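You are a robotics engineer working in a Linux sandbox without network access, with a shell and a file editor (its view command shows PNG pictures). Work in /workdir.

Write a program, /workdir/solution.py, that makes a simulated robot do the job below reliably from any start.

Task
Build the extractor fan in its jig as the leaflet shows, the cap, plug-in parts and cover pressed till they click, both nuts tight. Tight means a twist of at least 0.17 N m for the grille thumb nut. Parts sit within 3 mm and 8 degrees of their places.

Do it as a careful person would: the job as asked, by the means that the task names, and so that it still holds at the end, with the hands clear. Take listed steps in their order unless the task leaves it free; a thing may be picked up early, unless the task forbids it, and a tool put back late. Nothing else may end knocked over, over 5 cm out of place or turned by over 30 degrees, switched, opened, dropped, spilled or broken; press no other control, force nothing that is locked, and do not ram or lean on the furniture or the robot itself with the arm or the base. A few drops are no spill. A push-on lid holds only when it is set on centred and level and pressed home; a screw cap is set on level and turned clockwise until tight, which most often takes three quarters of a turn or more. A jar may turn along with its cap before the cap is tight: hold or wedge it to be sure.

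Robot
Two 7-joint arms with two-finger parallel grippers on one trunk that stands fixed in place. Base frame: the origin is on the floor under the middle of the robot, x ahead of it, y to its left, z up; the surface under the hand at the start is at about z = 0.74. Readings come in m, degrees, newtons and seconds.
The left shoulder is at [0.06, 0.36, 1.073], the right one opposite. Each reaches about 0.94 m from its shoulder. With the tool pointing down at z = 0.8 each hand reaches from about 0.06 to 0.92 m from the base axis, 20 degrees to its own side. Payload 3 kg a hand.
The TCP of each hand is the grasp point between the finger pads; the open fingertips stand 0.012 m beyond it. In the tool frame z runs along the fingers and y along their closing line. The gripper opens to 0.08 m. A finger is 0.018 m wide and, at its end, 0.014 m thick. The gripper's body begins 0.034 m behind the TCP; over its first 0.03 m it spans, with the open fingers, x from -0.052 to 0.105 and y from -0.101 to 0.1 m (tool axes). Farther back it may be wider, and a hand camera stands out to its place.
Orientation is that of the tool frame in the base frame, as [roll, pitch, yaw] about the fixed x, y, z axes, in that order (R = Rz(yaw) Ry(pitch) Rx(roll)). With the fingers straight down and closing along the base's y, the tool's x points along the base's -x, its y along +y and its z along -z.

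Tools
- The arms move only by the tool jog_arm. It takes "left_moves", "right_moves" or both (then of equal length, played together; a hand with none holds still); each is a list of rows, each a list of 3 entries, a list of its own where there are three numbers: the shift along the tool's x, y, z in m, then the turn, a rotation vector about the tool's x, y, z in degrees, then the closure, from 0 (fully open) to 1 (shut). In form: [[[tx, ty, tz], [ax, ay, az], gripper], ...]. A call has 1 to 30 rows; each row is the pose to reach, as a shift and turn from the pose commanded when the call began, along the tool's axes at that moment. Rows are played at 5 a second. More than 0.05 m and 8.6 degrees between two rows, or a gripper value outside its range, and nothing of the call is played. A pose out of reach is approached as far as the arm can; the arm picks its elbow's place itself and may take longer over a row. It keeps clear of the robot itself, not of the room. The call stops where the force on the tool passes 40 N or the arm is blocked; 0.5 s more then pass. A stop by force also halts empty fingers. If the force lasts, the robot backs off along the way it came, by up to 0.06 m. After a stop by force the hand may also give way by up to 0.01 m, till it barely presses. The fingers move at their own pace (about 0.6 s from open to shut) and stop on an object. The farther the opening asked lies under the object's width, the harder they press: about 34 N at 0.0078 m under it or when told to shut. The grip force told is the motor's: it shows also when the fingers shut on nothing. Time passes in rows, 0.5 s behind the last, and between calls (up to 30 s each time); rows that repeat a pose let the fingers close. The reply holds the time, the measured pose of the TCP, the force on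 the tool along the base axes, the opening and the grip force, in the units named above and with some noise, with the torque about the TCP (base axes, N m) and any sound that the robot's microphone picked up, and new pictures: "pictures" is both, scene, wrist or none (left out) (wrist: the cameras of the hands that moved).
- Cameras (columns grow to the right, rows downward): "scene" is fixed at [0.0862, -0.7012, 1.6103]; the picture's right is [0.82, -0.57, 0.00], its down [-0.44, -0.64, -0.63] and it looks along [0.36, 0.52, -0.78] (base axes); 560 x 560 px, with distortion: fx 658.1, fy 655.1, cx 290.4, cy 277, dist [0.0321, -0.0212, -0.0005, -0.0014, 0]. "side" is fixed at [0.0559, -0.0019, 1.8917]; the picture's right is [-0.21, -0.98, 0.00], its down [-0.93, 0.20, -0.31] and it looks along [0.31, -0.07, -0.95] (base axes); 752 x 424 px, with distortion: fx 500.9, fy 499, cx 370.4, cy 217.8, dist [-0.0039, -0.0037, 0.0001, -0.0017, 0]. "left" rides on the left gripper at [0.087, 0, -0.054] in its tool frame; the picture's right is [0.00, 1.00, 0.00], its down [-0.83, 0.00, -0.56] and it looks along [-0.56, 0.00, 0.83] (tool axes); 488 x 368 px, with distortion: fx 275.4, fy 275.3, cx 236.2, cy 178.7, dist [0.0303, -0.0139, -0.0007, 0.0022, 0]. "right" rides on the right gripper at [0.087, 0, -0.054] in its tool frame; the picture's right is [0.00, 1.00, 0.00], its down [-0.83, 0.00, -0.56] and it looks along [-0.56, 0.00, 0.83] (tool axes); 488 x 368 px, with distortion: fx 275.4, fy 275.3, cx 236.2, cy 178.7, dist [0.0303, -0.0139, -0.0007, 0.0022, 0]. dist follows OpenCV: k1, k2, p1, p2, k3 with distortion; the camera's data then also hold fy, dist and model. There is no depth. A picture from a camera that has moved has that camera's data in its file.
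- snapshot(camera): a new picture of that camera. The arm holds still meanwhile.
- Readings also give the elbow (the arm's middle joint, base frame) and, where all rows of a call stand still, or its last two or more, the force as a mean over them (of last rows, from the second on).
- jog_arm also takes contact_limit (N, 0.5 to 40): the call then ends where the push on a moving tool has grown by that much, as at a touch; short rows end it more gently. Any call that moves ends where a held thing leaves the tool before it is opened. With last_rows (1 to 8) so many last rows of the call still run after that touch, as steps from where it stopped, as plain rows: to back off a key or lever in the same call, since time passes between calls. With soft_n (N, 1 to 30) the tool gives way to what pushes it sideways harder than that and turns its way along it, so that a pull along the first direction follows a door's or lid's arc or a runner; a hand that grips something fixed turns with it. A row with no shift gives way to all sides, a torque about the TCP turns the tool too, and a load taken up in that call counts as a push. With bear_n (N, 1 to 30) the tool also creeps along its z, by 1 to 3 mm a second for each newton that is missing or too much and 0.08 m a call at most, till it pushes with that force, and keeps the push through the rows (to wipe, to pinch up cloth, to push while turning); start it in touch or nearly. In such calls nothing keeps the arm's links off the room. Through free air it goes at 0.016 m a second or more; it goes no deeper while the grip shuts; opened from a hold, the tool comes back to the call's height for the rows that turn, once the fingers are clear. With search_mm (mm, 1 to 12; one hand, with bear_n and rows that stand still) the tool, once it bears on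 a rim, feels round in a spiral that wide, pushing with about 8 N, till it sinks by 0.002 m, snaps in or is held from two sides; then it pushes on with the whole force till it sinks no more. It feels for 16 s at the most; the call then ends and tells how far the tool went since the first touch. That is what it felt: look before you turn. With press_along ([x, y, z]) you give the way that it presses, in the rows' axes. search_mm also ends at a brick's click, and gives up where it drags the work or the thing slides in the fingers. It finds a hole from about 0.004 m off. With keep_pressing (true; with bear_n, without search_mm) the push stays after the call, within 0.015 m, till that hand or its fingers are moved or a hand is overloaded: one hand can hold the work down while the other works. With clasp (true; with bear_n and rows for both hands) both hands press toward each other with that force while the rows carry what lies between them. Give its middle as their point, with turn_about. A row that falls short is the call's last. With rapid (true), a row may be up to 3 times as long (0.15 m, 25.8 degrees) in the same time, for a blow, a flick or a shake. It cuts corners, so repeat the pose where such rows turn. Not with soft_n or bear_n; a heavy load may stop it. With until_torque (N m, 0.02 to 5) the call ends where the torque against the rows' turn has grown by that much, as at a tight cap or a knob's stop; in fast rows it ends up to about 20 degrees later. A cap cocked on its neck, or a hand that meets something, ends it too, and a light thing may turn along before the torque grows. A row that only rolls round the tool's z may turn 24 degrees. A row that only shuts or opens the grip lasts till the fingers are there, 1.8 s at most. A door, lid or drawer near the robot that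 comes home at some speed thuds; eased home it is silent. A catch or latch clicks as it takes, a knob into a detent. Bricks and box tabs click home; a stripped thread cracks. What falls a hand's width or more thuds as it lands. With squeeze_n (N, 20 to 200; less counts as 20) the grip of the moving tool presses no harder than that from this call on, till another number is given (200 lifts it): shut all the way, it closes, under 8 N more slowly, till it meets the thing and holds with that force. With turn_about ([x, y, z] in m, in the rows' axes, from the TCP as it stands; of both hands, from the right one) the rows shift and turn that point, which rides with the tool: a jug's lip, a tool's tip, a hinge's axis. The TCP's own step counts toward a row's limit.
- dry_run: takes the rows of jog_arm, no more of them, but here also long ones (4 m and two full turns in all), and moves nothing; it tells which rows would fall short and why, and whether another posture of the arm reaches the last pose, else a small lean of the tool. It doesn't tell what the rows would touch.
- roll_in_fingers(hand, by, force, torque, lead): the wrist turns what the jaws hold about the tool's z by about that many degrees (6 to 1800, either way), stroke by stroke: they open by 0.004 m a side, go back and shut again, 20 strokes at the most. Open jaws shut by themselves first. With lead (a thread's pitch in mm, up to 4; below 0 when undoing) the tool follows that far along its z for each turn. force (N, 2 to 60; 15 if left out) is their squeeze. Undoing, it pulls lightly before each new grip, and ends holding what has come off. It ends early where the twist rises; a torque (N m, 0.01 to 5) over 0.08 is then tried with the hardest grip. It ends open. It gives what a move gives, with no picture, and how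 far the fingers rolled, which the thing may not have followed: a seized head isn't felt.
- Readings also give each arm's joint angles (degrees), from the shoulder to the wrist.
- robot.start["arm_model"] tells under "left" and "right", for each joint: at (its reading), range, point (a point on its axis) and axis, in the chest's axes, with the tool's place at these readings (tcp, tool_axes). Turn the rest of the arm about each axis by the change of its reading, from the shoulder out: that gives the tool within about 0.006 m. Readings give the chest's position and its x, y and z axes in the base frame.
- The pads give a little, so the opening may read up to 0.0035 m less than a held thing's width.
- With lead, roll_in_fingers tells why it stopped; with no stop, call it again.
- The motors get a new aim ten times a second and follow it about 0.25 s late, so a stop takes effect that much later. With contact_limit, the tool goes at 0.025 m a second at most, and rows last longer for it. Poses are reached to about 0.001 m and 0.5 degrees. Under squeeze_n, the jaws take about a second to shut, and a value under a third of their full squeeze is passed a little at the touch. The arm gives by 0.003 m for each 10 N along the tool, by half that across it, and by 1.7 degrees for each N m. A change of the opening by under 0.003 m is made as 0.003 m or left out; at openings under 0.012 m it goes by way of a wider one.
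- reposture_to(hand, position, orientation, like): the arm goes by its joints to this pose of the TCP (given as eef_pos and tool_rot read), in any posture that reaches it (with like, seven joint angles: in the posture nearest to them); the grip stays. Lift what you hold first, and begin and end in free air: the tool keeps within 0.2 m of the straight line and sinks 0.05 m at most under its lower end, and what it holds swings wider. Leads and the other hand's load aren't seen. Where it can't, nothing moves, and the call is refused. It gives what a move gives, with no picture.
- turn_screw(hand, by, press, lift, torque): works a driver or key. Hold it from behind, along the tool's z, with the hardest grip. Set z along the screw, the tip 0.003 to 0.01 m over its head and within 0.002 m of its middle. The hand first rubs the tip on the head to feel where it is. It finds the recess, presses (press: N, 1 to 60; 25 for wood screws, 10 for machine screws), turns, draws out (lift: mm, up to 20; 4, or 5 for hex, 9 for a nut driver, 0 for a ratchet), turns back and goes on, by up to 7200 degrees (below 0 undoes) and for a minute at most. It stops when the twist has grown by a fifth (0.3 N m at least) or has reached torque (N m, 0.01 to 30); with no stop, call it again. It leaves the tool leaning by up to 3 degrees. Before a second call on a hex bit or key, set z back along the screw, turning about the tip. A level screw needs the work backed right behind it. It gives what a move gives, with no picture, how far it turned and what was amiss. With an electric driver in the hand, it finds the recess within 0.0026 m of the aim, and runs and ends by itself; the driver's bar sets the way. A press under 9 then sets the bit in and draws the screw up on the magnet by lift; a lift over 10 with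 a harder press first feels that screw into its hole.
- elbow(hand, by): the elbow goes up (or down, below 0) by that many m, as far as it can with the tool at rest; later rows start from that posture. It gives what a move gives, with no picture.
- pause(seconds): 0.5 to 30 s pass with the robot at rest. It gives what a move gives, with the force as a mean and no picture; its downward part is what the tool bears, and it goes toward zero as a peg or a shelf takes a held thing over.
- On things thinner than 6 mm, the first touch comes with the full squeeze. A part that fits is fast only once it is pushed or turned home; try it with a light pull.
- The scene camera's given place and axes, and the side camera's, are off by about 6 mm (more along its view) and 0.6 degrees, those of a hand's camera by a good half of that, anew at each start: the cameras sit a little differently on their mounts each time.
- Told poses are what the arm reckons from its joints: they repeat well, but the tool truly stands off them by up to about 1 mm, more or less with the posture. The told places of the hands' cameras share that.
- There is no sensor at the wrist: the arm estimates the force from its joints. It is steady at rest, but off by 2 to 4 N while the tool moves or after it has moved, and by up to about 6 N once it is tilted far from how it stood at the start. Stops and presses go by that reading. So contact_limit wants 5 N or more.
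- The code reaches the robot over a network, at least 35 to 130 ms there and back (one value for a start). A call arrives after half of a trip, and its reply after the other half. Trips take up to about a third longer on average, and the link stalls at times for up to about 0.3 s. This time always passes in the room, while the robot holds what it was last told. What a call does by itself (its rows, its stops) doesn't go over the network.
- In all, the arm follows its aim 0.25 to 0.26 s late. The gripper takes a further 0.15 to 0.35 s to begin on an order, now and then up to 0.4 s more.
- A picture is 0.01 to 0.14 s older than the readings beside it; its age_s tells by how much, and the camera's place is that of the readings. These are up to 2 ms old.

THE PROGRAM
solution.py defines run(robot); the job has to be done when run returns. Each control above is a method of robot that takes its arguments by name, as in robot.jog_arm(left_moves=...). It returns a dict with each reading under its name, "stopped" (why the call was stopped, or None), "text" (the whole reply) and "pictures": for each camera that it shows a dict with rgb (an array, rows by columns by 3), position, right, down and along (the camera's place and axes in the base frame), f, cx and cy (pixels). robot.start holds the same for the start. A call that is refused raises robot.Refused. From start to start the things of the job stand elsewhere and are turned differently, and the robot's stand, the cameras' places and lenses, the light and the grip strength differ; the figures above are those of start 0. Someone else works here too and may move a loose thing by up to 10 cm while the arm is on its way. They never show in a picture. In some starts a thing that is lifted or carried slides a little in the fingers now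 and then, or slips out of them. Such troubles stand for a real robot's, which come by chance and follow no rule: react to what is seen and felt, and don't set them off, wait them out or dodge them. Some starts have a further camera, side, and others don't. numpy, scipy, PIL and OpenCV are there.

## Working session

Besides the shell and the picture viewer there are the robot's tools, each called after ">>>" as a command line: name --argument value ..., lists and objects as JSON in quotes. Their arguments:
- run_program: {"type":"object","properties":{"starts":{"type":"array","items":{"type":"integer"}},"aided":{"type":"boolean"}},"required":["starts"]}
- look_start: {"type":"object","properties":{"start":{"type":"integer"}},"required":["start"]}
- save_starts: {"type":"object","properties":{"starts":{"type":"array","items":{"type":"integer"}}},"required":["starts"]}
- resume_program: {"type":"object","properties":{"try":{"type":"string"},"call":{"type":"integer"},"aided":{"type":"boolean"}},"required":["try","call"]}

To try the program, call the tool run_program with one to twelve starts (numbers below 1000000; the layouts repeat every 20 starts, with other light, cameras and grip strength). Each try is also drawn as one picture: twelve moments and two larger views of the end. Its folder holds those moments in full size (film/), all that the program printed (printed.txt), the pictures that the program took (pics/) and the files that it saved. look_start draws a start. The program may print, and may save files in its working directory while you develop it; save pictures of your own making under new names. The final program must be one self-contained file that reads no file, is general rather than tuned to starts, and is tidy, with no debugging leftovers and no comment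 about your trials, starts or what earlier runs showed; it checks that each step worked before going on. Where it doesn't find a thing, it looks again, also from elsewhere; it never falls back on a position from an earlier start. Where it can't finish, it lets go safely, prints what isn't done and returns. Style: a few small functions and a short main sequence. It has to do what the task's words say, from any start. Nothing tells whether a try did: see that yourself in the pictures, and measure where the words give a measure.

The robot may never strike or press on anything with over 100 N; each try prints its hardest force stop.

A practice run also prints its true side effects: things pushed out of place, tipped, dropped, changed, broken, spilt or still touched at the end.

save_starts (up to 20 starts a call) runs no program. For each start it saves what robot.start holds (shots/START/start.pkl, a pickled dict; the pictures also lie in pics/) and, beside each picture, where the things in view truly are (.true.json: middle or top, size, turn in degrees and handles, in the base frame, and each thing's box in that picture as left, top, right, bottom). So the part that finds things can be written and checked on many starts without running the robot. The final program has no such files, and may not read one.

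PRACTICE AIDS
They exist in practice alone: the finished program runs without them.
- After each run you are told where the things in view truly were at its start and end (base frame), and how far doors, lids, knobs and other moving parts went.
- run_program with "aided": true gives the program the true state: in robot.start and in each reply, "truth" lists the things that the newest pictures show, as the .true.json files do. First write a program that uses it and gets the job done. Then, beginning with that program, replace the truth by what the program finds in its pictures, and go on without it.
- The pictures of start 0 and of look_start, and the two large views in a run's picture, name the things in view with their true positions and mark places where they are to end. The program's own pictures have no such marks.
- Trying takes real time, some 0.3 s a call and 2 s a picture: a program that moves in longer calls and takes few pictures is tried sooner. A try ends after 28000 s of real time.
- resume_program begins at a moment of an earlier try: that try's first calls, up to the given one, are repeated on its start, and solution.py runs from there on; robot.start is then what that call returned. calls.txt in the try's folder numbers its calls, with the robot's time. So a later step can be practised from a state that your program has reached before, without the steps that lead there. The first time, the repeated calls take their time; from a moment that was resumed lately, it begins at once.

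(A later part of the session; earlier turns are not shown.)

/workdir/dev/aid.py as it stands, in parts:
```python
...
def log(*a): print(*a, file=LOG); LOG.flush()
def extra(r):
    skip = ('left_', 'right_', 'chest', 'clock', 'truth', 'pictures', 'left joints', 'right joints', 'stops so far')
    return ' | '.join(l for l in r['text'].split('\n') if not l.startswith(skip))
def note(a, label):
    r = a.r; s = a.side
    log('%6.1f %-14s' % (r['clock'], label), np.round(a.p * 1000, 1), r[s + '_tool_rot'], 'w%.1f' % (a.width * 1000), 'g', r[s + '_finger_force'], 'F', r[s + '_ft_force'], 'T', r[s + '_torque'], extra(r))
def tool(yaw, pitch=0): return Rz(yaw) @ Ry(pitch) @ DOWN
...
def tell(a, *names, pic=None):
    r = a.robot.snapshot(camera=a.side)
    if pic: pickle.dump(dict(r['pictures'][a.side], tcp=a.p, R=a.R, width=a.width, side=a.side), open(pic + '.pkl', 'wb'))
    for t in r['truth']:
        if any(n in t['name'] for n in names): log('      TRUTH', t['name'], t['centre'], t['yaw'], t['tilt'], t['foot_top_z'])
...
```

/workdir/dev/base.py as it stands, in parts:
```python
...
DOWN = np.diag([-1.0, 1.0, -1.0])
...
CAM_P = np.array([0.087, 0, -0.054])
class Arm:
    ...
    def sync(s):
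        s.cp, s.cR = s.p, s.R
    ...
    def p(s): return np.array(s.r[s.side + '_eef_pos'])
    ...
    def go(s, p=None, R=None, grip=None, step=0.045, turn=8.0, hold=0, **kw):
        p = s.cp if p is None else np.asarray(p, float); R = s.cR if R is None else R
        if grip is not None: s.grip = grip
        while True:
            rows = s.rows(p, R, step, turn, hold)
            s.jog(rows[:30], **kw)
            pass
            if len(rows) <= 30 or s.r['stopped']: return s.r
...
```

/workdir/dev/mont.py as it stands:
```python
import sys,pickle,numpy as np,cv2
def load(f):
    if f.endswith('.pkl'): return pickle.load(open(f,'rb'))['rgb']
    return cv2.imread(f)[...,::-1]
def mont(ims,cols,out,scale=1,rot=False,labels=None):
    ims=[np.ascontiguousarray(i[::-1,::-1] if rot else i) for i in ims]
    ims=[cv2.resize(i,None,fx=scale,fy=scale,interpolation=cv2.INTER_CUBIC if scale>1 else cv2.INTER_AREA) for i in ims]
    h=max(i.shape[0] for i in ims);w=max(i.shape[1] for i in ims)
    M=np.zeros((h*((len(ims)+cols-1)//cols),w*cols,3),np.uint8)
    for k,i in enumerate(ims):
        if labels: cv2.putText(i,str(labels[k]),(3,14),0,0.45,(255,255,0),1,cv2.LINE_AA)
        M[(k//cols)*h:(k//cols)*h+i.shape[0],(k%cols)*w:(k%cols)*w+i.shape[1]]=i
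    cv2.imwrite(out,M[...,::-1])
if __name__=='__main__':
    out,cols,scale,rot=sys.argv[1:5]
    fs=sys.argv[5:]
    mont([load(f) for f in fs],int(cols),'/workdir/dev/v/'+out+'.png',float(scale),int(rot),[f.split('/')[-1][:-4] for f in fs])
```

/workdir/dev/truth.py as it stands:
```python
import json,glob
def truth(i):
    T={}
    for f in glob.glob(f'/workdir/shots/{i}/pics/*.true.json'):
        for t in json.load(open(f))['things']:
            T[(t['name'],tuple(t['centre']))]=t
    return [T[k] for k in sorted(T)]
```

View /workdir/runs/013_start0/film.png

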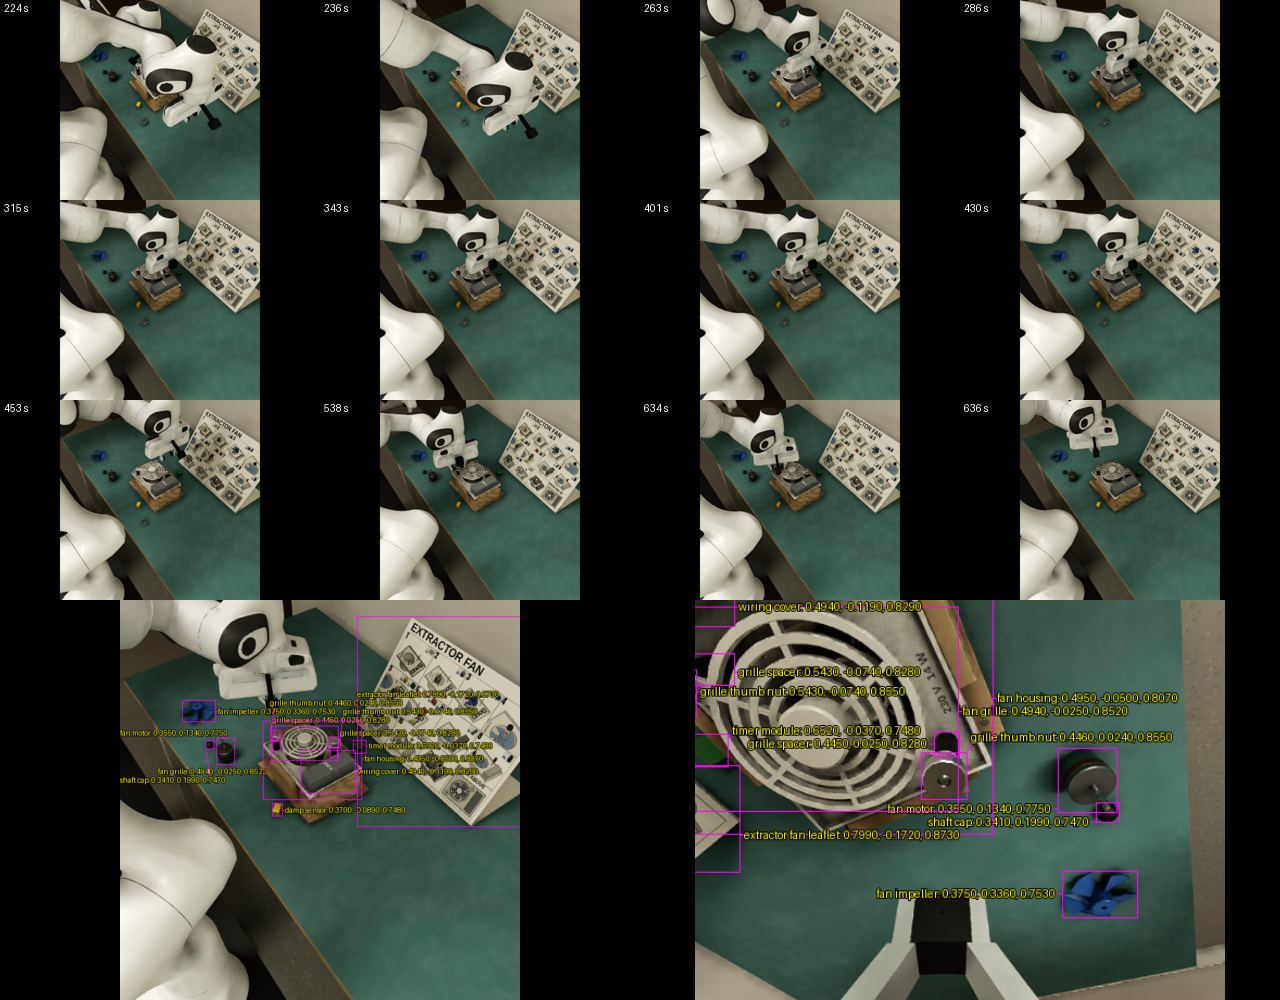

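```bash
cd /workdir; tail -4 runs/013_start0/calls.txt; cat > dev/e11.py <<'EOF'
def run(robot):
    a = Arm(robot, 'right'); L = Arm(robot, 'left')
    note(a, 'begin')
    for tq in (0.25, 0.3, 0.4, 0.5, 0.7):
        a.r = robot.roll_in_fingers(hand='right', by=180, force=15, torque=tq, lead=1.0); note(a, 'roll %.2f' % tq); tell(a, 'nut', 'housing')
EOF
cat dev/base.py dev/aid.py dev/e11.py > solution.py
```

```text
244 600.1 s snapshot
245 633.9 s roll_in_fingers
246 634.0 s snapshot
247 636.3 s jog_arm
```

>>> resume_program --try "runs/013_start0" --call 246 --aided true

```text
start 0: the program ran to its end; ended at 737 s after 10 calls; force stops 0; side effects: none; picture: runs/014_start0/film.png
truly, at the start (base frame, m): fan motor middle [0.355, 0.134, 0.775], turned 116.0 degrees; fan impeller middle [0.375, 0.336, 0.753], turned -141.0 degrees; capacitor middle [0.632, -0.143, 0.753], turned -119.0 degrees; grille spacer middle [0.303, -0.117, 0.755], turned -3.0 degrees; grille spacer middle [0.57, -0.196, 0.755], turned 55.0 degrees; fan grille middle [0.556, 0.337, 0.749], turned -54.0 degrees; shaft cap middle [0.341, 0.199, 0.747], turned 57.0 degrees; timer module middle [0.652, -0.037, 0.748], turned 90.0 degrees; damp sensor middle [0.37, -0.089, 0.748], turned -136.0 degrees; terminal block middle [0.437, -0.427, 0.747], turned 168.0 degrees; wiring cover middle [0.609, -0.407, 0.756], turned 69.0 degrees; grille thumb nut middle [0.482, -0.241, 0.747], turned -77.0 degrees; grille thumb nut middle [0.339, -0.185, 0.747], turned 18.0 degrees; fan housing middle [0.495, -0.05, 0.807], turned -90.0 degrees; extractor fan leaflet middle [0.799, -0.172, 0.873], turned -90.0 degrees
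truly, at the end (base frame, m): fan motor middle [0.355, 0.134, 0.775], turned 116.0 degrees; fan impeller middle [0.375, 0.336, 0.753], turned -141.0 degrees; grille spacer middle [0.543, -0.074, 0.828], turned 87.0 degrees; grille spacer middle [0.446, 0.025, 0.828], turned 45.0 degrees; fan grille middle [0.495, -0.025, 0.852], turned -90.0 degrees; shaft cap middle [0.341, 0.199, 0.747], turned 57.0 degrees; timer module middle [0.652, -0.037, 0.748], turned 90.0 degrees; damp sensor middle [0.37, -0.089, 0.748], turned -136.0 degrees; wiring cover middle [0.494, -0.119, 0.829], turned -90.0 degrees; grille thumb nut middle [0.544, -0.074, 0.855], turned -106.0 degrees; grille thumb nut middle [0.446, 0.025, 0.855], turned 2.0 degrees; fan housing middle [0.495, -0.05, 0.807], turned -90.0 degrees; extractor fan leaflet middle [0.799, -0.172, 0.873], turned -90.0 degrees
```

```bash
cd /workdir; cat runs/014_start0/log.txt | cut -c1-320 | grep -v "^left_\|^chest\|^right_\|spacer\|0.543" | tail -70
```

```text
 634.0 begin          [445.9  24.9 861. ] [180.0, 0.3, -115.5] w38.0 g 0.1 F [-0.3, 1.6, -0.7] T [-0.11, 0.02, -0.09] taken
 646.1 roll 0.25      [446.4  25.2 861. ] [-180.0, 0.3, -117.4] w38.0 g 0.1 F [-0.8, 0.9, -0.8] T [-0.03, 0.04, -0.11] fingers rolled: 2.0 | strokes: 2 | stopped: the twist at the wrist rose to the torque asked for
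      TRUTH grille thumb nut [0.446, 0.024, 0.855] 5.0 0 [0.848, 0.862]
      TRUTH fan housing [0.495, -0.05, 0.807] -90.0 0 [0.752, 0.863]
 673.1 roll 0.30      [447.2  25.4 860.9] [-180.0, 0.3, -117.5] w37.6 g 0.1 F [-1.7, 1.5, -0.5] T [-0.02, -0.18, -0.18] fingers rolled: 180.0 | strokes: 4
      TRUTH grille thumb nut [0.544, -0.075, 0.855] -106.0 0 [0.848, 0.862]
      TRUTH grille thumb nut [0.447, 0.025, 0.855] 4.0 0 [0.848, 0.862]
      TRUTH fan housing [0.495, -0.05, 0.807] -91.0 0 [0.752, 0.863]
 699.6 roll 0.40      [447.   25.4 861.6] [-180.0, 0.4, -117.5] w37.6 g 0.0 F [-2.3, 0.3, 0.0] T [-0.03, -0.15, 0.02] fingers rolled: 180.0 | strokes: 4
      TRUTH grille thumb nut [0.544, -0.075, 0.855] -106.0 0 [0.848, 0.862]
      TRUTH grille thumb nut [0.447, 0.025, 0.855] 3.0 0 [0.848, 0.862]
      TRUTH fan housing [0.495, -0.05, 0.807] -91.0 0 [0.752, 0.863]
 718.9 roll 0.50      [446.7  25.5 861.7] [180.0, 0.6, -117.4] w38.0 g 0.0 F [-1.1, 0.7, -0.8] T [-0.17, -0.02, -0.14] fingers rolled: 180.0 | strokes: 3
      TRUTH grille thumb nut [0.544, -0.074, 0.855] -106.0 0 [0.848, 0.862]
      TRUTH grille thumb nut [0.447, 0.025, 0.855] 2.0 0 [0.848, 0.862]
      TRUTH fan housing [0.495, -0.05, 0.807] -91.0 0 [0.752, 0.863]
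 736.9 roll 0.70      [446.6  25.6 862.6] [-179.6, 0.5, -117.1] w38.0 g 0.1 F [-1.3, 1.6, -0.5] T [-0.11, 0.04, -0.02] fingers rolled: 180.0 | strokes: 3
      TRUTH grille thumb nut [0.544, -0.074, 0.855] -106.0 0 [0.848, 0.862]
      TRUTH grille thumb nut [0.446, 0.025, 0.855] 2.0 0 [0.848, 0.862]
      TRUTH fan housing [0.495, -0.05, 0.807] -90.0 0 [0.752, 0.863]
```

```bash
cd /workdir; ls runs/003_start0 runs/004_start0 | head -90; cat dev/e1.py | head -50
```

```text
runs/003_start0:
L_0.pkl
L_1.pkl
L_10.pkl
L_11.pkl
L_2.pkl
L_3.pkl
L_4.pkl
L_5.pkl
L_6.pkl
L_7.pkl
L_8.pkl
L_9.pkl
L_all.pkl
calls.txt
film
film.png
pics
printed.txt
solution.py

runs/004_start0:
H_0.pkl
H_90.pkl
H_duct.pkl
H_sock0.pkl
H_sock90.pkl
H_top.pkl
calls.txt
cap.pkl
cover.pkl
film
film.png
grille.pkl
grille_top.pkl
imp.pkl
imp_top.pkl
motor.pkl
nut.pkl
pics
printed.txt
sens_-46.pkl
sens_44.pkl
solution.py
spacer.pkl
term_-12.pkl
term_168.pkl
term_78.pkl
timer_top.pkl
def run(robot):
    R_ = Arm(robot, 'right'); L_ = Arm(robot, 'left')
    L_.go([0.45, 0.4, 1.1])
    c = np.array([0.799, -0.172, 0.873])
    lean = 35
    n = np.array([-np.cos(np.radians(lean)), 0, np.sin(np.radians(lean))]); up = np.array([n[2], 0, -n[0]])
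    R = Ry(-21) @ DOWN
    def view(pt, d, name):
        R_.go(pt + n * d - R @ CAM_P, R, hold=1)
        print(name, R_.p - R_.cp, Rot.from_matrix(R_.R.T @ R_.cR).as_rotvec(degrees=True))
        R_.snap(name)
    view(c, 0.30, 'L_all')
    print(R_.r['text'])
    k = 0
    for v in (0.095, 0.0, -0.07):
        for y in (0.15, 0.05, -0.05, -0.15):
            view(c + up * v + [0, y, 0], 0.15 if v > -0.05 else 0.17, 'L_%d' % k); k += 1
```

```bash
cd /workdir; R=runs/004_start0; python3 dev/mont.py a 4 0.9 1 $R/{cap,cover,grille,imp,motor,nut,spacer,sens_-46,sens_44,term_-12,term_168,timer_top}.pkl; python3 dev/mont.py b 1 2 1 runs/003_start0/L_all.pkl
```

```text
(no output)
```

View /workdir/dev/v/a.png

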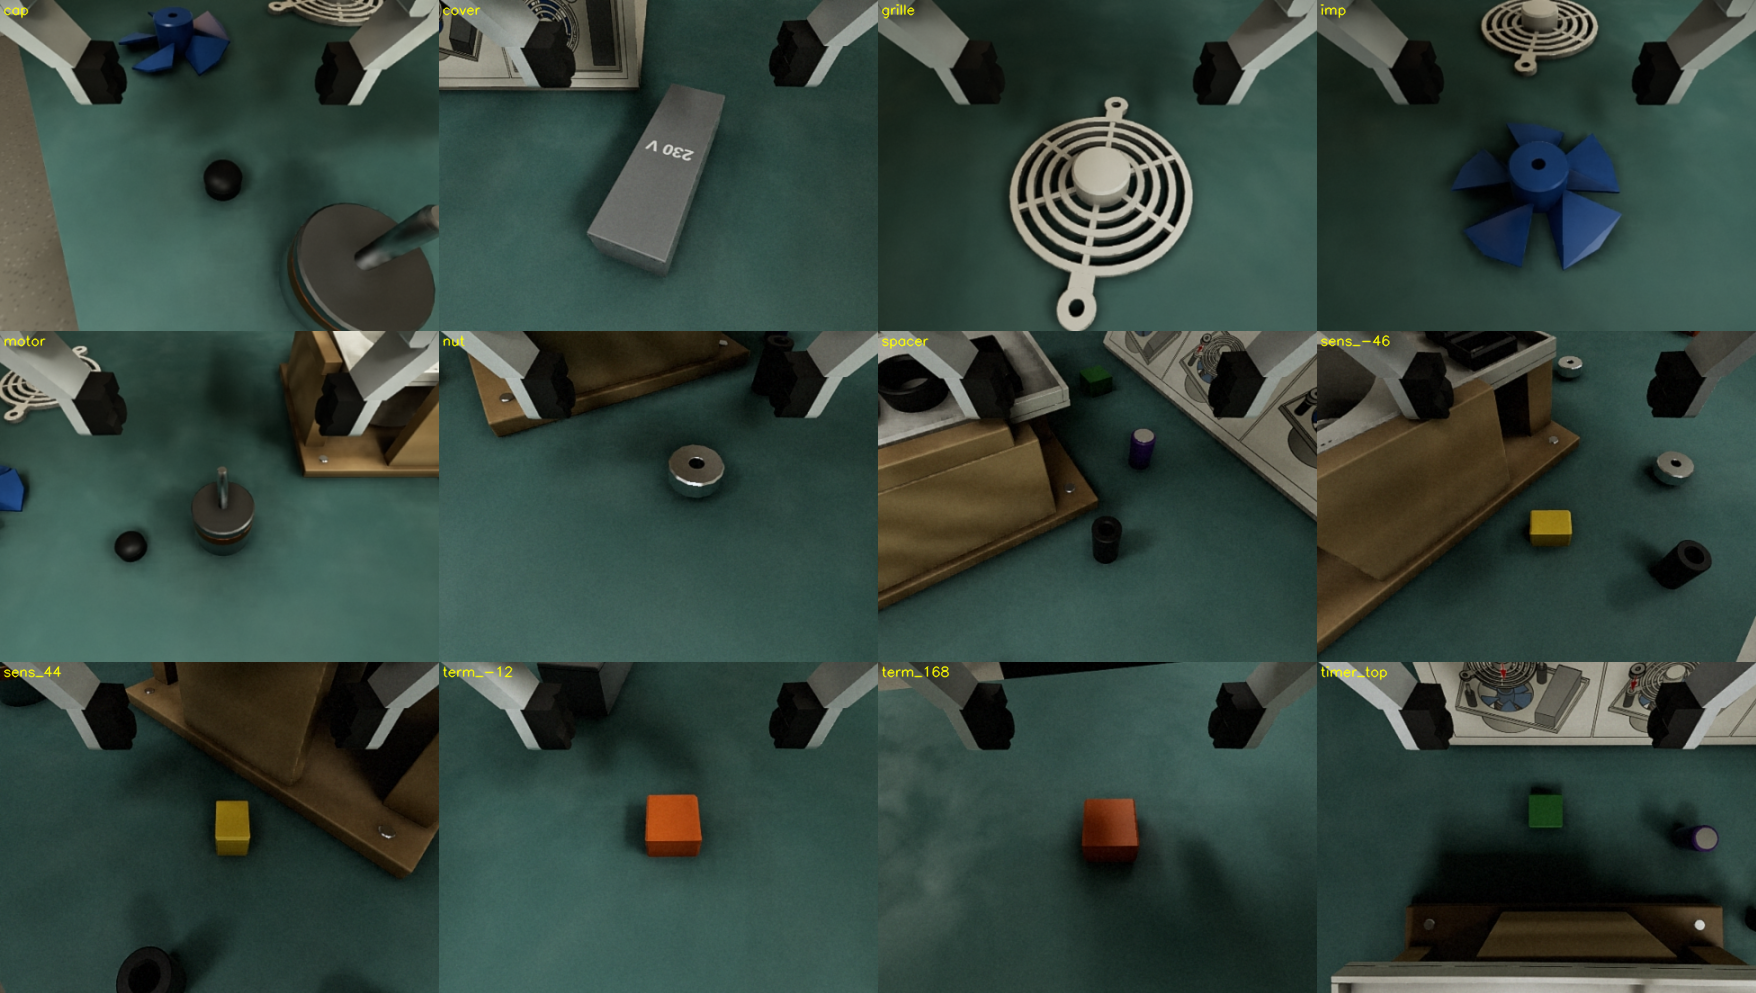

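View /workdir/dev/v/b.png

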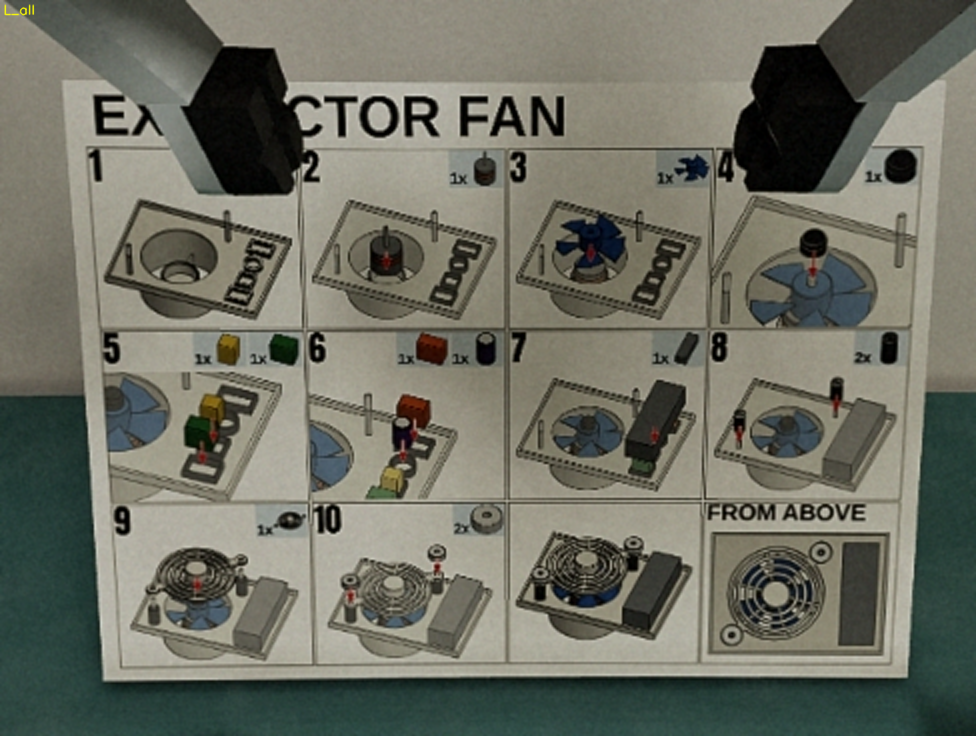

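```bash
cd /workdir; ls runs/0{07,08,09,10,11,12}_start0/*_{hover,done}.pkl; mkdir -p /tmp/h; for f in runs/0{07,08,09,10,11,12}_start0/*_hover.pkl; do cp "$f" "/tmp/h/$(echo $f | cut -c6-8)_$(basename "$f" | tr ' ' '_')"; done; python3 dev/mont.py a 4 0.95 1 /tmp/h/*.pkl
```

```text
runs/007_start0/cap_done.pkl
runs/007_start0/cap_hover.pkl
runs/007_start0/impeller_done.pkl
runs/007_start0/impeller_hover.pkl
runs/007_start0/motor_done.pkl
runs/007_start0/motor_hover.pkl
runs/008_start0/impeller_done.pkl
runs/008_start0/shaft cap_done.pkl
runs/008_start0/shaft cap_hover.pkl
runs/009_start0/capacitor_done.pkl
runs/009_start0/capacitor_hover.pkl
runs/009_start0/cover_done.pkl
runs/009_start0/cover_hover.pkl
runs/009_start0/terminal_done.pkl
runs/009_start0/terminal_hover.pkl
runs/010_start0/fan grille_done.pkl
runs/010_start0/fan grille_hover.pkl
runs/010_start0/nut_hover.pkl
runs/010_start0/spacer_done.pkl
runs/010_start0/spacer_hover.pkl
runs/011_start0/fan grille_done.pkl
runs/011_start0/fan grille_hover.pkl
runs/011_start0/nut_hover.pkl
runs/011_start0/spacer_done.pkl
runs/011_start0/spacer_hover.pkl
runs/012_start0/fan grille_done.pkl
runs/012_start0/gr_hover.pkl
runs/012_start0/nut_hover.pkl
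```

View /workdir/dev/v/a.png

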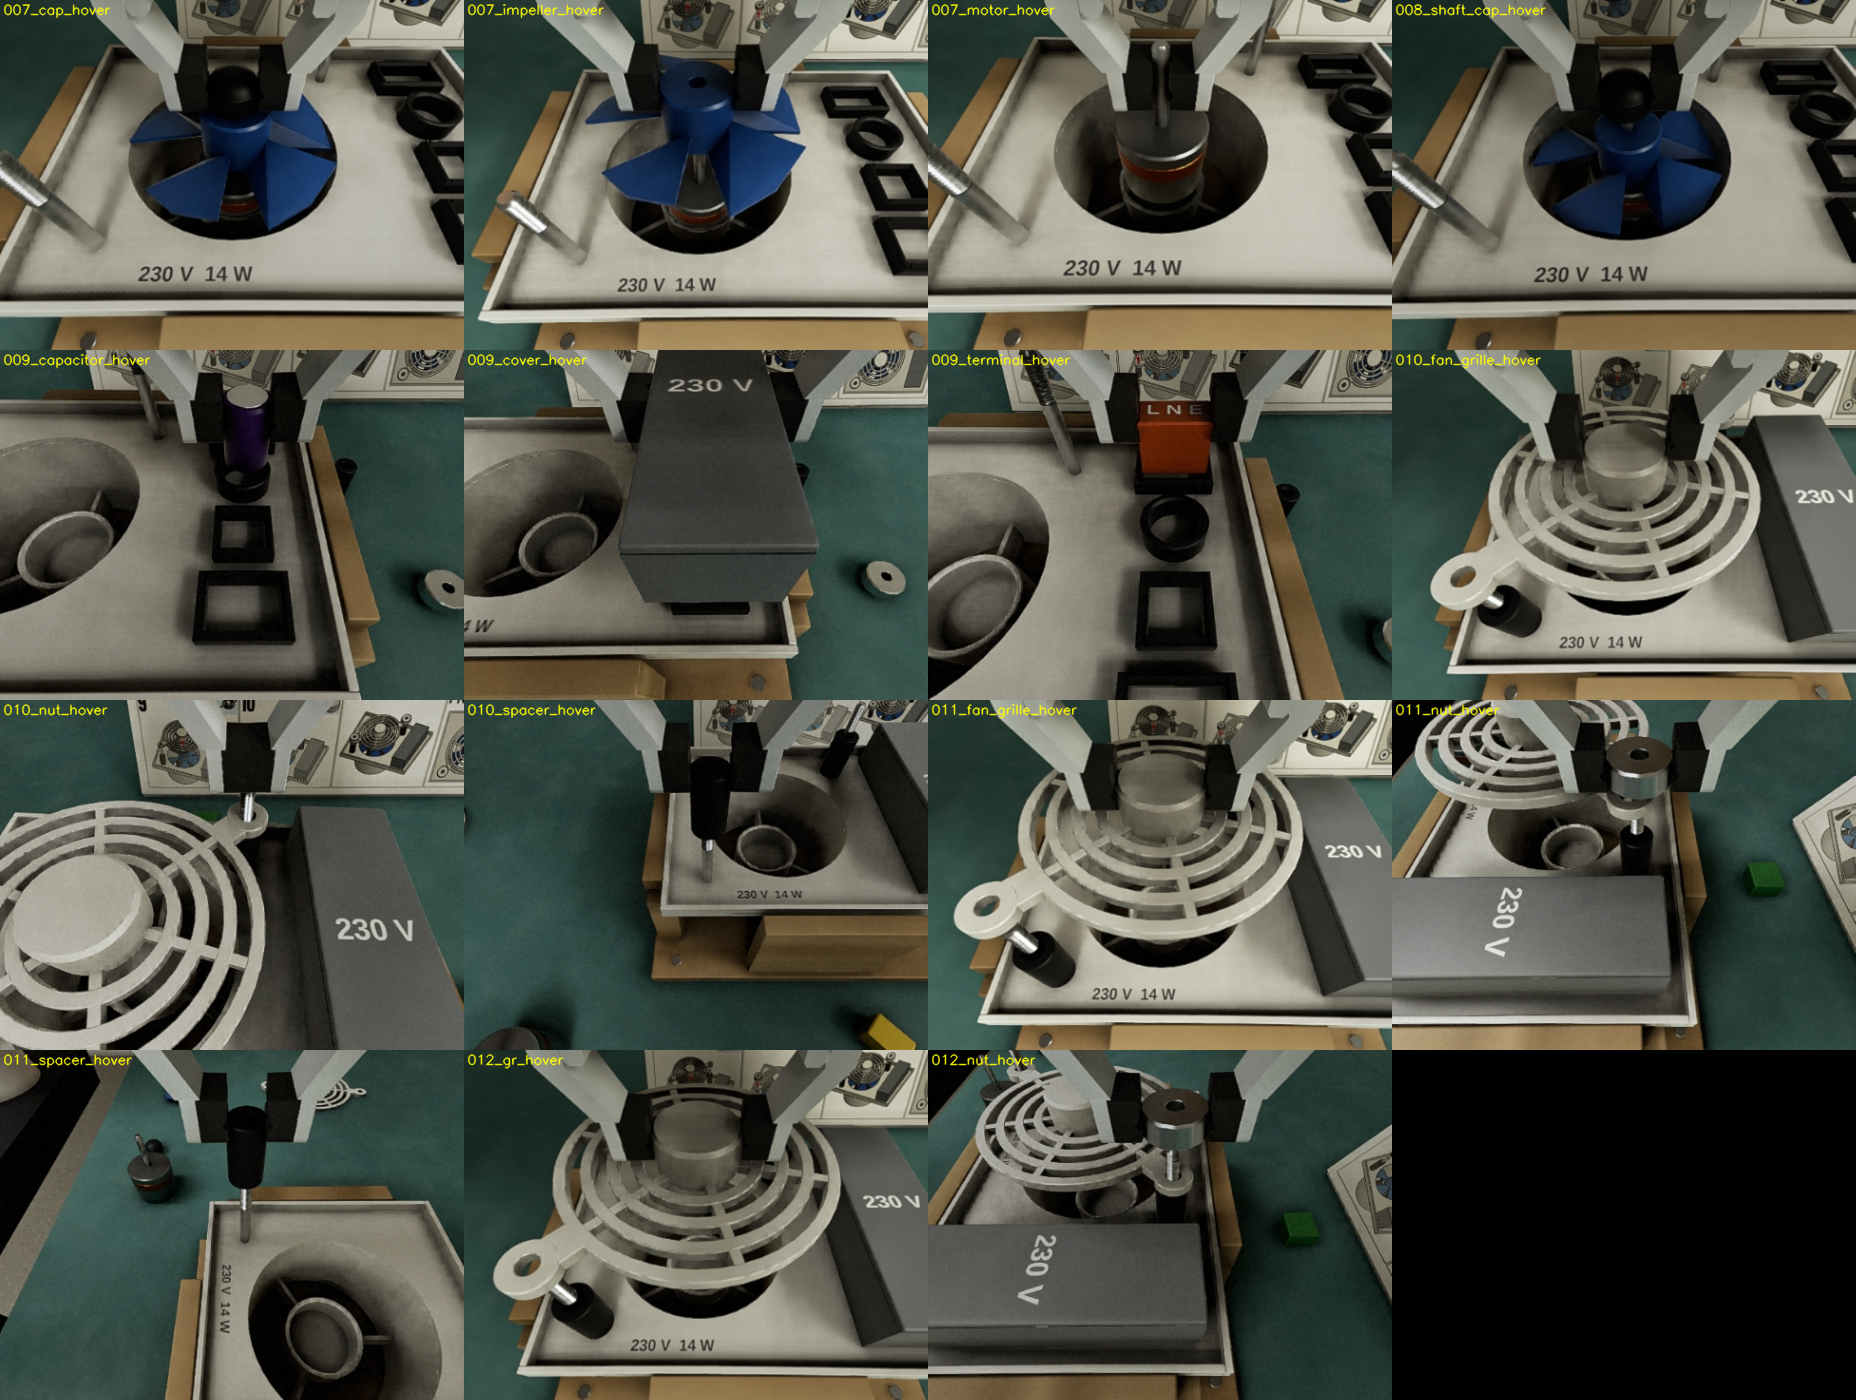

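```bash
cd /workdir; sed -n '/^def run/,$p' runs/006_start0/solution.py; grep -l dry_run runs/*/solution.py; python3 - <<'EOF'
import sys; sys.path.insert(0,'dev')
from truth import truth
import numpy as np
for i in range(20):
    T=truth(i)
    h=[t for t in T if t['name']=='fan housing'][0]; l=[t for t in T if 'leaflet' in t['name']][0]
    print(i,len(T),h['centre'],h['yaw'],h['foot_top_z'],l['centre'],l['size'],l['yaw'],l['foot_top_z'], min(t['foot_top_z'][0] for t in T))
print(T)
EOF
```

```text
def run(robot):
    R_ = Arm(robot, 'right'); L_ = Arm(robot, 'left')
    T = {t['name']: t for t in robot.start['truth']}
    H = np.array(T['fan housing']['centre']); H[2] = 0.815
    def view(a, pt, d, yaw, pitch, name):
        R = Rz(yaw) @ Ry(pitch) @ DOWN
        p = np.array(pt) - R @ (CAM_A * d + CAM_P)
        a.go(p, R, hold=2)
        print(name, np.round((a.p - a.cp) * 1000, 1), a.r[a.side + '_joint angles'])
        a.snap(name)
    for a, b, s in ((R_, L_, 1), (L_, R_, -1)):
        b.go([0.40, 0.5 * s, 1.1], DOWN)
        for k, (d, yaw, pitch) in enumerate(((0.25, 0, 34), (0.2, 0, 15), (0.2, 0, 0), (0.3, 0, 0), (0.2, -60, 0), (0.2, 45, 0), (0.2, 90, 0), (0.2, 90, 25), (0.2, 135, 0), (0.2, 90, 0), (0.2, 0, 0))):
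            view(a, H, d, yaw * s, pitch, 'C_%s_%d' % (a.side, k))
        a.go([H[0], H[1], 1.05])
0 15 [0.495, -0.05, 0.807] -90.0 [0.752, 0.863] [0.799, -0.172, 0.873] [0.42, 0.193, 0.265] -90.0 [0.74, 1.005] 0.74Traceback (most recent call last):
  File "<stdin>", line 6, in <module>
IndexError: list index out of range
```

```bash
cd /workdir; python3 - <<'EOF'
import sys; sys.path.insert(0,'dev')
from truth import truth
import numpy as np
for i in range(20):
    T=truth(i)
    h=[t for t in T if t['name']=='fan housing'][0]; l=[t for t in T if 'leaflet' in t['name']]
    print(i,len(T),h['centre'],h['yaw'],h['foot_top_z'],[(l['centre'],l['size'],l['yaw']) for l in l], min(t['foot_top_z'][0] for t in T))
for t in T: print({k:v for k,v in t.items() if k!='box'})
EOF
```

```text
0 15 [0.495, -0.05, 0.807] -90.0 [0.752, 0.863] [([0.799, -0.172, 0.873], [0.42, 0.193, 0.265], -90.0)] 0.74
1 14 [0.595, -0.05, 0.807] -90.0 [0.752, 0.863] [] 0.74
2 15 [0.495, 0.05, 0.807] -90.0 [0.752, 0.863] [([0.829, 0.083, 0.873], [0.42, 0.193, 0.265], -90.0)] 0.74
3 15 [0.445, 0.1, 0.807] -90.0 [0.752, 0.863] [([0.757, -0.003, 0.873], [0.42, 0.193, 0.265], -88.0)] 0.74
4 14 [0.645, 0.1, 0.807] -90.0 [0.752, 0.863] [] 0.74
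5 15 [0.495, 0.05, 0.807] -90.0 [0.752, 0.863] [([0.802, -0.023, 0.873], [0.42, 0.193, 0.265], -91.0)] 0.74
6 14 [0.595, 0.0, 0.807] -90.0 [0.752, 0.863] [] 0.74
7 15 [0.495, 0.05, 0.807] -90.0 [0.752, 0.863] [([0.762, 0.131, 0.873], [0.42, 0.193, 0.265], -95.0)] 0.74
8 14 [0.495, 0.05, 0.807] -90.0 [0.752, 0.863] [] 0.74
9 15 [0.595, -0.05, 0.807] -90.0 [0.752, 0.863] [([0.883, -0.145, 0.873], [0.42, 0.193, 0.265], -94.0)] 0.74
10 15 [0.545, 0.0, 0.807] -90.0 [0.752, 0.863] [([0.84, -0.054, 0.873], [0.42, 0.193, 0.265], -81.0)] 0.74
11 15 [0.495, 0.0, 0.807] -90.0 [0.752, 0.863] [([0.787, -0.071, 0.873], [0.42, 0.193, 0.265], -92.0)] 0.74
12 14 [0.545, -0.05, 0.807] -90.0 [0.752, 0.863] [] 0.74
13 15 [0.495, -0.05, 0.807] -90.0 [0.752, 0.863] [([0.768, -0.118, 0.873], [0.42, 0.193, 0.265], -92.0)] 0.74
14 14 [0.545, 0.05, 0.807] -90.0 [0.752, 0.863] [] 0.74
15 14 [0.545, -0.05, 0.807] -90.0 [0.752, 0.863] [] 0.74
16 14 [0.595, 0.0, 0.807] -90.0 [0.752, 0.863] [] 0.74
17 14 [0.545, -0.05, 0.807] -90.0 [0.752, 0.863] [] 0.74
18 15 [0.495, 0.05, 0.807] -90.0 [0.752, 0.863] [([0.806, 0.168, 0.873], [0.42, 0.193, 0.265], -101.0)] 0.74
19 14 [0.645, 0.05, 0.807] -90.0 [0.752, 0.863] [] 0.74
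{'name': 'capacitor', 'centre': [0.527, -0.193, 0.753], 'size': [0.018, 0.018, 0.027], 'yaw': 174.0, 'tilt': 0, 'foot_top_z': [0.74, 0.767]}
{'name': 'damp sensor', 'centre': [0.468, -0.363, 0.748], 'size': [0.016, 0.016, 0.024], 'yaw': -103.0, 'tilt': 90, 'foot_top_z': [0.74, 0.756]}
{'name': 'fan grille', 'centre': [0.808, 0.381, 0.749], 'size': [0.115, 0.115, 0.018], 'yaw': -9.0, 'tilt': 0, 'foot_top_z': [0.74, 0.758]}
{'name': 'fan housing', 'centre': [0.645, 0.05, 0.807], 'size': [0.2, 0.144, 0.111], 'yaw': -90.0, 'tilt': 0, 'foot_top_z': [0.752, 0.863]}
{'name': 'fan impeller', 'centre': [0.598, 0.356, 0.753], 'size': [0.089, 0.089, 0.025], 'yaw': -128.0, 'tilt': 0, 'foot_top_z': [0.74, 0.765]}
{'name': 'fan motor', 'centre': [0.685, 0.222, 0.775], 'size': [0.041, 0.041, 0.07], 'yaw': 50.0, 'tilt': 0, 'foot_top_z': [0.74, 0.81]}
{'name': 'grille spacer', 'centre': [0.511, -0.12, 0.755], 'size': [0.015, 0.015, 0.03], 'yaw': 142.0, 'tilt': 0, 'foot_top_z': [0.74, 0.77]}
{'name': 'grille spacer', 'centre': [0.808, -0.079, 0.755], 'size': [0.015, 0.015, 0.03], 'yaw': -149.0, 'tilt': 0, 'foot_top_z': [0.74, 0.77]}
{'name': 'grille thumb nut', 'centre': [0.504, -0.284, 0.747], 'size': [0.024, 0.024, 0.014], 'yaw': 80.0, 'tilt': 0, 'foot_top_z': [0.74, 0.754]}
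{'name': 'grille thumb nut', 'centre': [0.596, -0.391, 0.747], 'size': [0.024, 0.024, 0.014], 'yaw': -63.0, 'tilt': 0, 'foot_top_z': [0.74, 0.754]}
{'name': 'shaft cap', 'centre': [0.458, 0.0, 0.747], 'size': [0.02, 0.02, 0.014], 'yaw': -55.0, 'tilt': 0, 'foot_top_z': [0.74, 0.754]}
{'name': 'terminal block', 'centre': [0.582, -0.136, 0.747], 'size': [0.026, 0.014, 0.024], 'yaw': -166.0, 'tilt': 90, 'foot_top_z': [0.74, 0.754]}
{'name': 'timer module', 'centre': [0.577, -0.33, 0.748], 'size': [0.024, 0.016, 0.024], 'yaw': -140.0, 'tilt': 90, 'foot_top_z': [0.74, 0.756]}
{'name': 'wiring cover', 'centre': [0.707, -0.174, 0.756], 'size': [0.04, 0.12, 0.032], 'yaw': 27.0, 'tilt': 0, 'foot_top_z': [0.74, 0.772]}
```

```bash
cd /workdir; cat > dev/e12.py <<'EOF'
def shot(a, cam, yaw, pitch, name):
    R = tool(yaw, pitch); p = np.array(cam) - R @ CAM_P
    a.sync(); a.go(p, R, hold=1, step=0.049, turn=8.5)
    r = a.robot.snapshot(camera=a.side)
    pickle.dump(dict(r['pictures'][a.side], tcp=a.p, R=a.R, width=a.width, side=a.side, truth=r['truth']), open(name + '.pkl', 'wb'))
    log(name, np.round((a.p - p) * 1000, 1), a.r[a.side + '_joint angles'], extra(a.r))
def run(robot):
    R_ = Arm(robot, 'right'); L_ = Arm(robot, 'left')
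    H = np.array([t for t in robot.start['truth'] if t['name'] == 'fan housing'][0]['centre']); H[2] = 0.815
    L_.go([0.35, 0.55, 1.12], DOWN)
    for a, s in ((R_, -1), (L_, 1)):
        for k, (x, y, pitch) in enumerate(((0.36, 0.38, 20), (0.68, 0.38, 22), (0.68, 0.12, 22), (0.36, 0.12, 20))):
            shot(a, [x, s * y, 1.17], 0, pitch, 'S_%s_%d' % (a.side, k))
        for k, (d, yaw, pitch) in enumerate(((0.26, 0, 25), (0.22, -60, 0), (0.2, 0, 0), (0.22, 70, 20), (0.2, 130, 0))):
            R = tool(-s * yaw, pitch)
            shot(a, H - R @ np.array([-0.56, 0, 0.83]) * d, -s * yaw, pitch, 'C_%s_%d' % (a.side, k))
        a.go([*a.p[:2], 1.1], tool(-s * 60)); a.go([0.35, 0.55 * s, 1.12], DOWN)
    r = robot.dry_run(left_moves=[[[-0.2, -0.2, 0.2], [0, 0, 0], 0], [[-0.9, -0.2, 0.2], [0, 0, 0], 0], [[0, 0, 0], [0, 0, 170], 0], [[0, 0, 0], [0, 0, -170], 0]])
    log({k: v for k, v in r.items() if k != 'truth'})
    r = robot.dry_run(left_moves=[[[-0.2, -0.2, 0.2], [0, 0, 0], 0]])
    log({k: v for k, v in r.items() if k != 'truth'})
    log(robot.start['arm_model'])
EOF
cat dev/base.py dev/aid.py dev/e12.py > solution.py
```

```text
(no output)
```

>>> run_program --starts '[21,24]' --aided true

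```text
start 21: the program ran to its end; ended at 58 s after 43 calls; force stops 0; side effects: none; picture: runs/015_start21/film.png
truly, at the start (base frame, m): fan motor middle [0.448, 0.178, 0.775], turned 66.0 degrees; fan impeller middle [0.514, 0.332, 0.753], turned -25.0 degrees; capacitor middle [0.52, -0.308, 0.753], turned 145.0 degrees; grille spacer middle [0.399, -0.235, 0.755], turned -48.0 degrees; grille spacer middle [0.551, -0.237, 0.755], turned -151.0 degrees; fan grille middle [0.772, 0.249, 0.749], turned 28.0 degrees; shaft cap middle [0.581, 0.216, 0.747], turned -22.0 degrees; timer module middle [0.403, 0.055, 0.748], turned -4.0 degrees; damp sensor middle [0.723, -0.296, 0.748], turned 66.0 degrees; terminal block middle [0.595, -0.257, 0.747], turned 62.0 degrees; wiring cover middle [0.739, -0.013, 0.756], turned -160.0 degrees; grille thumb nut middle [0.433, -0.096, 0.747], turned -106.0 degrees; grille thumb nut middle [0.611, -0.203, 0.747], turned -39.0 degrees; fan housing middle [0.595, -0.05, 0.807], turned -90.0 degrees; extractor fan leaflet middle [0.917, -0.106, 0.873], turned -96.0 degrees
truly, at the end (base frame, m): fan motor middle [0.448, 0.178, 0.775], turned 66.0 degrees; fan impeller middle [0.514, 0.332, 0.753], turned -25.0 degrees; capacitor middle [0.52, -0.308, 0.753], turned 145.0 degrees; grille spacer middle [0.399, -0.235, 0.755], turned -48.0 degrees; grille spacer middle [0.551, -0.237, 0.755], turned -151.0 degrees; fan grille middle [0.772, 0.249, 0.749], turned 28.0 degrees; shaft cap middle [0.581, 0.216, 0.747], turned -22.0 degrees; timer module middle [0.403, 0.055, 0.748], turned -4.0 degrees; damp sensor middle [0.723, -0.296, 0.748], turned 66.0 degrees; terminal block middle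 [0.595, -0.257, 0.747], turned 62.0 degrees; wiring cover middle [0.739, -0.013, 0.756], turned -160.0 degrees; grille thumb nut middle [0.433, -0.096, 0.747], turned -106.0 degrees; grille thumb nut middle [0.611, -0.203, 0.747], turned -39.0 degrees

start 24: the program ran to its end; ended at 61 s after 43 calls; force stops 0; side effects: none; picture: runs/015_start24/film.png
truly, at the start (base frame, m): fan motor middle [0.48, 0.142, 0.775], turned 40.0 degrees; fan impeller middle [0.472, 0.285, 0.753], turned 157.0 degrees; capacitor middle [0.778, -0.139, 0.753], turned 149.0 degrees; grille spacer middle [0.62, -0.18, 0.755], turned -180.0 degrees; grille spacer middle [0.522, -0.053, 0.755], turned -108.0 degrees; fan grille middle [0.548, 0.494, 0.749], turned -114.0 degrees; shaft cap middle [0.623, 0.289, 0.747], turned -159.0 degrees; timer module middle [0.46, -0.107, 0.748], turned 26.0 degrees; damp sensor middle [0.722, -0.172, 0.748], turned -60.0 degrees; terminal block middle [0.653, -0.218, 0.747], turned -10.0 degrees; wiring cover middle [0.64, -0.094, 0.756], turned -40.0 degrees; grille thumb nut middle [0.739, -0.077, 0.747], turned -10.0 degrees; grille thumb nut middle [0.459, -0.044, 0.747], turned 29.0 degrees; fan housing middle [0.645, 0.1, 0.807], turned -90.0 degrees
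truly, at the end (base frame, m): fan motor middle [0.48, 0.142, 0.775], turned 40.0 degrees; fan impeller middle [0.472, 0.285, 0.753], turned 157.0 degrees; capacitor middle [0.778, -0.139, 0.753], turned 149.0 degrees; grille spacer middle [0.62, -0.18, 0.755], turned -180.0 degrees; grille spacer middle [0.522, -0.053, 0.755], turned -108.0 degrees; fan grille middle [0.548, 0.494, 0.749], turned -114.0 degrees; shaft cap middle [0.623, 0.289, 0.747], turned -159.0 degrees; timer module middle [0.46, -0.107, 0.748], turned 26.0 degrees; damp sensor middle [0.722, -0.172, 0.748], turned -60.0 degrees; terminal block middle [0.653, -0.218, 0.747], turned -10.0 degrees; wiring cover middle [0.64, -0.094, 0.756], turned -40.0 degrees; grille thumb nut middle [0.739, -0.077, 0.747], turned -10.0 degrees; grille thumb nut middle [0.459, -0.044, 0.747], turned 29.0 degrees
```

```bash
cd /workdir; ls -d runs/01[5-9]*; cat runs/015_start24/log.txt | cut -c1-2500; python3 dev/mont.py a 4 0.9 1 runs/015_start24/S_*.pkl runs/015_start24/C_left_*.pkl
```

```text
runs/015_start21
runs/015_start24
S_right_0 [-0.5  0.2 -0. ] [2.2, -20.4, -4.5, 134.8, -2.0, 85.4, -1.2] 
S_right_1 [ 0.5  0.2 -1.1] [0.0, 52.0, -3.8, 34.2, 1.9, 116.0, -2.4] 
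      >> 9.5 right hand out of reach, approached as far as the arm can: row 3 (row 3: the arm is stretched; short by 0.022 m and 0.0 degrees)
S_right_2 [  -1.6 -152.    -0.4] [6.8, 57.4, -1.1, 24.2, 3.7, 120.0, 7.3] right hand out of reach, approached as far as the arm can: row 3 (row 3: the arm is stretched; short by 0.022 m and 0.0 degrees)
S_right_3 [-0.8 -0.7  0.7] [15.9, -9.8, 12.5, 124.4, 11.4, 83.3, 24.7] 
      >> 15.3 right hand out of reach, approached as far as the arm can: row 7 (row 7: the arm is stretched; short by 0.041 m and 1.0 degrees)
C_right_0 [-29.  -26.4  12.4] [28.5, 62.1, 13.8, 30.8, 2.4, 107.6, 37.6] right hand out of reach, approached as far as the arm can: row 7 (row 7: the arm is stretched; short by 0.041 m and 1.0 degrees)
C_right_1 [ 0.2 -0.3  0.3] [40.9, 44.2, 0.0, 71.5, -0.1, 64.1, 100.9] 
C_right_2 [0.4 0.3 0.2] [32.0, 40.5, 9.8, 80.9, -7.4, 59.4, 43.3] 
      >> 23.0 right hand out of reach, approached as far as the arm can: row 8 (row 8: the arm is stretched; short by 0.005 m and 7.0 degrees)
C_right_3 [-7.3 -3.1 -4.9] [37.7, 68.3, 10.5, 26.6, -15.3, 100.7, -12.8] right hand out of reach, approached as far as the arm can: row 8 (row 8: the arm is stretched; short by 0.005 m and 7.0 degrees)
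C_right_4 [-0.1 -0.1  0.1] [20.6, 46.7, 22.7, 73.2, -18.2, 63.7, -85.1] 
S_left_0 [-1.   1.  -0.1] [-1.6, -20.5, -1.1, 134.9, -1.3, 85.4, -1.9] 
S_left_1 [-0.8 -1.  -0.8] [-1.1, 51.5, -0.7, 34.9, -0.2, 115.8, -1.8] 
      >> 39.7 left hand out of reach, approached as far as the arm can: row 3 (row 3: the arm is stretched; short by 0.033 m and 0.0 degrees)
S_left_2 [ -1.9 162.   -0.3] [5.3, 55.3, 1.6, 27.9, 1.1, 118.6, 6.7] left hand out of reach, approached as far as the arm can: row 3 (row 3: the arm is stretched; short by 0.033 m and 0.0 degrees)
S_left_3 [-0.5 -0.4  0.3] [15.6, -9.9, 12.8, 124.6, 11.6, 82.8, 24.6] 
C_left_0 [ 0.3  1.1 -1.4] [14.2, 40.2, 9.3, 70.3, 3.4, 93.2, 22.3] 
C_left_1 [-0.1 -0.5  0.5] [28.3, 23.1, -1.2, 106.4, 0.6, 50.4, 86.7] 
C_left_2 [0.  0.2 0.3] [18.3, 21.8, 7.0, 111.3, -3.7, 47.4, 27.3] 
C_left_3 [-0.1  0.1 -0.8] [17.7, 33.9, 13.4, 87.3, -20.8, 76.3, -32.1] 
C_left_4 [-0.3  0.4  1. ] [-2.0, 28.8, 26.5, 103.9, -16.4, 51.0, -97.8] 
{'stopped': None, 'text': 'left hand would fall short: row 2, 3 (row 2: the arm is stretched; short by 0.385 m and 0.0 degrees; another posture of the arm reaches the last pose)', 'left hand would fall short': 'row 2, 3 (row 2: the arm is stretched; short by 0.385 m and 0.0 degrees; another posture of the arm reaches the last pose)', 'pictures': {}}
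{'stopped': None, 'text': 'every row is in reach', 'every row is in reach': '', 'pictures': {}}
{'left': {'at': [6.06, -4.42, 6.96, 122.22, 0.55, 62.18, 12.67], 'range': [[-164.0, 164.0], [-99.0, 99.0], [-164.0, 164.0], [6.0, 174.0], [-164.0, 164.0], [-33.0, 179.0], [-209.0, 119.0]], 'point': [[0.06, 0.36, 0.0], [0.06, 0.36, 0.0], [0.0358, 0.3626, 0.3151], [0.1159, 0.344, 0.3214], [0.4845, 0.2599, 0.215], [0.4845, 0.2599, 0.215], [0.5704, 0.2406, 0.108]], 'axis': [[0.0, 0.0, -1.0], [0.1056, 0.9944, 0.0], [0.0766, -0.0081, -0.997], [0.225, 0.9743, 0.0093], [-0.8626, 0.1947, 0.467], [0.2206, 0.9754, 0.0008], [0.0001, -0.0008, 1.0]], 'slides': [False, False, False, False, False, False, False], 'tcp': [0.5704, 0.2407, 0.008], 'tool_axes': [[-1.0, 0.0012, 0.0001], [0.0012, 1.0, 0.0008], [-0.0001, 0.0008, -1.0]]}, 'right': {'at': [11.52, 9.82, 4.61, 110.36, -0.89, 59.86, 16.51], 'range': [[-164.0, 164.0], [-99.0, 99.0], [-164.0, 164.0], [6.0, 174.0], [-164.0, 164.0], [-33.0, 179.0], [-209.0, 119.0]], 'point': [[0.06, -0.36, 0.0], [0.06, -0.36, 0.0], [0.1128, -0.3492, 0.3114], [0.1909, -0.3266, 0.2974], [0.5493, -0.2217, 0.1759], [0.5493, -0.2217, 0.1759], [0.6337, -0.1967, 0.0688]], 'axis': [[0.0, 0.0, 1.0], [-0.1997, 0.9799, 0.0], [0.167, 0.034, 0.9854], [-0.2766, 0.9609, 0.0137], [0.8291, 0.2458, -0.5022], [-0.284, 0.9588, 0.0003], [-0.0002, 0.0002, -1.0]], 'slides': [False, False, False, False, False, False, False], 'tcp': [0.6337, -0.1966, -0.0312], 'tool_axes': [[-1.0, 0.0001, 0.0002], [0.0001, 1.0, 0.0002], [-0.0002, 0.0002, -1.0]]}}
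```

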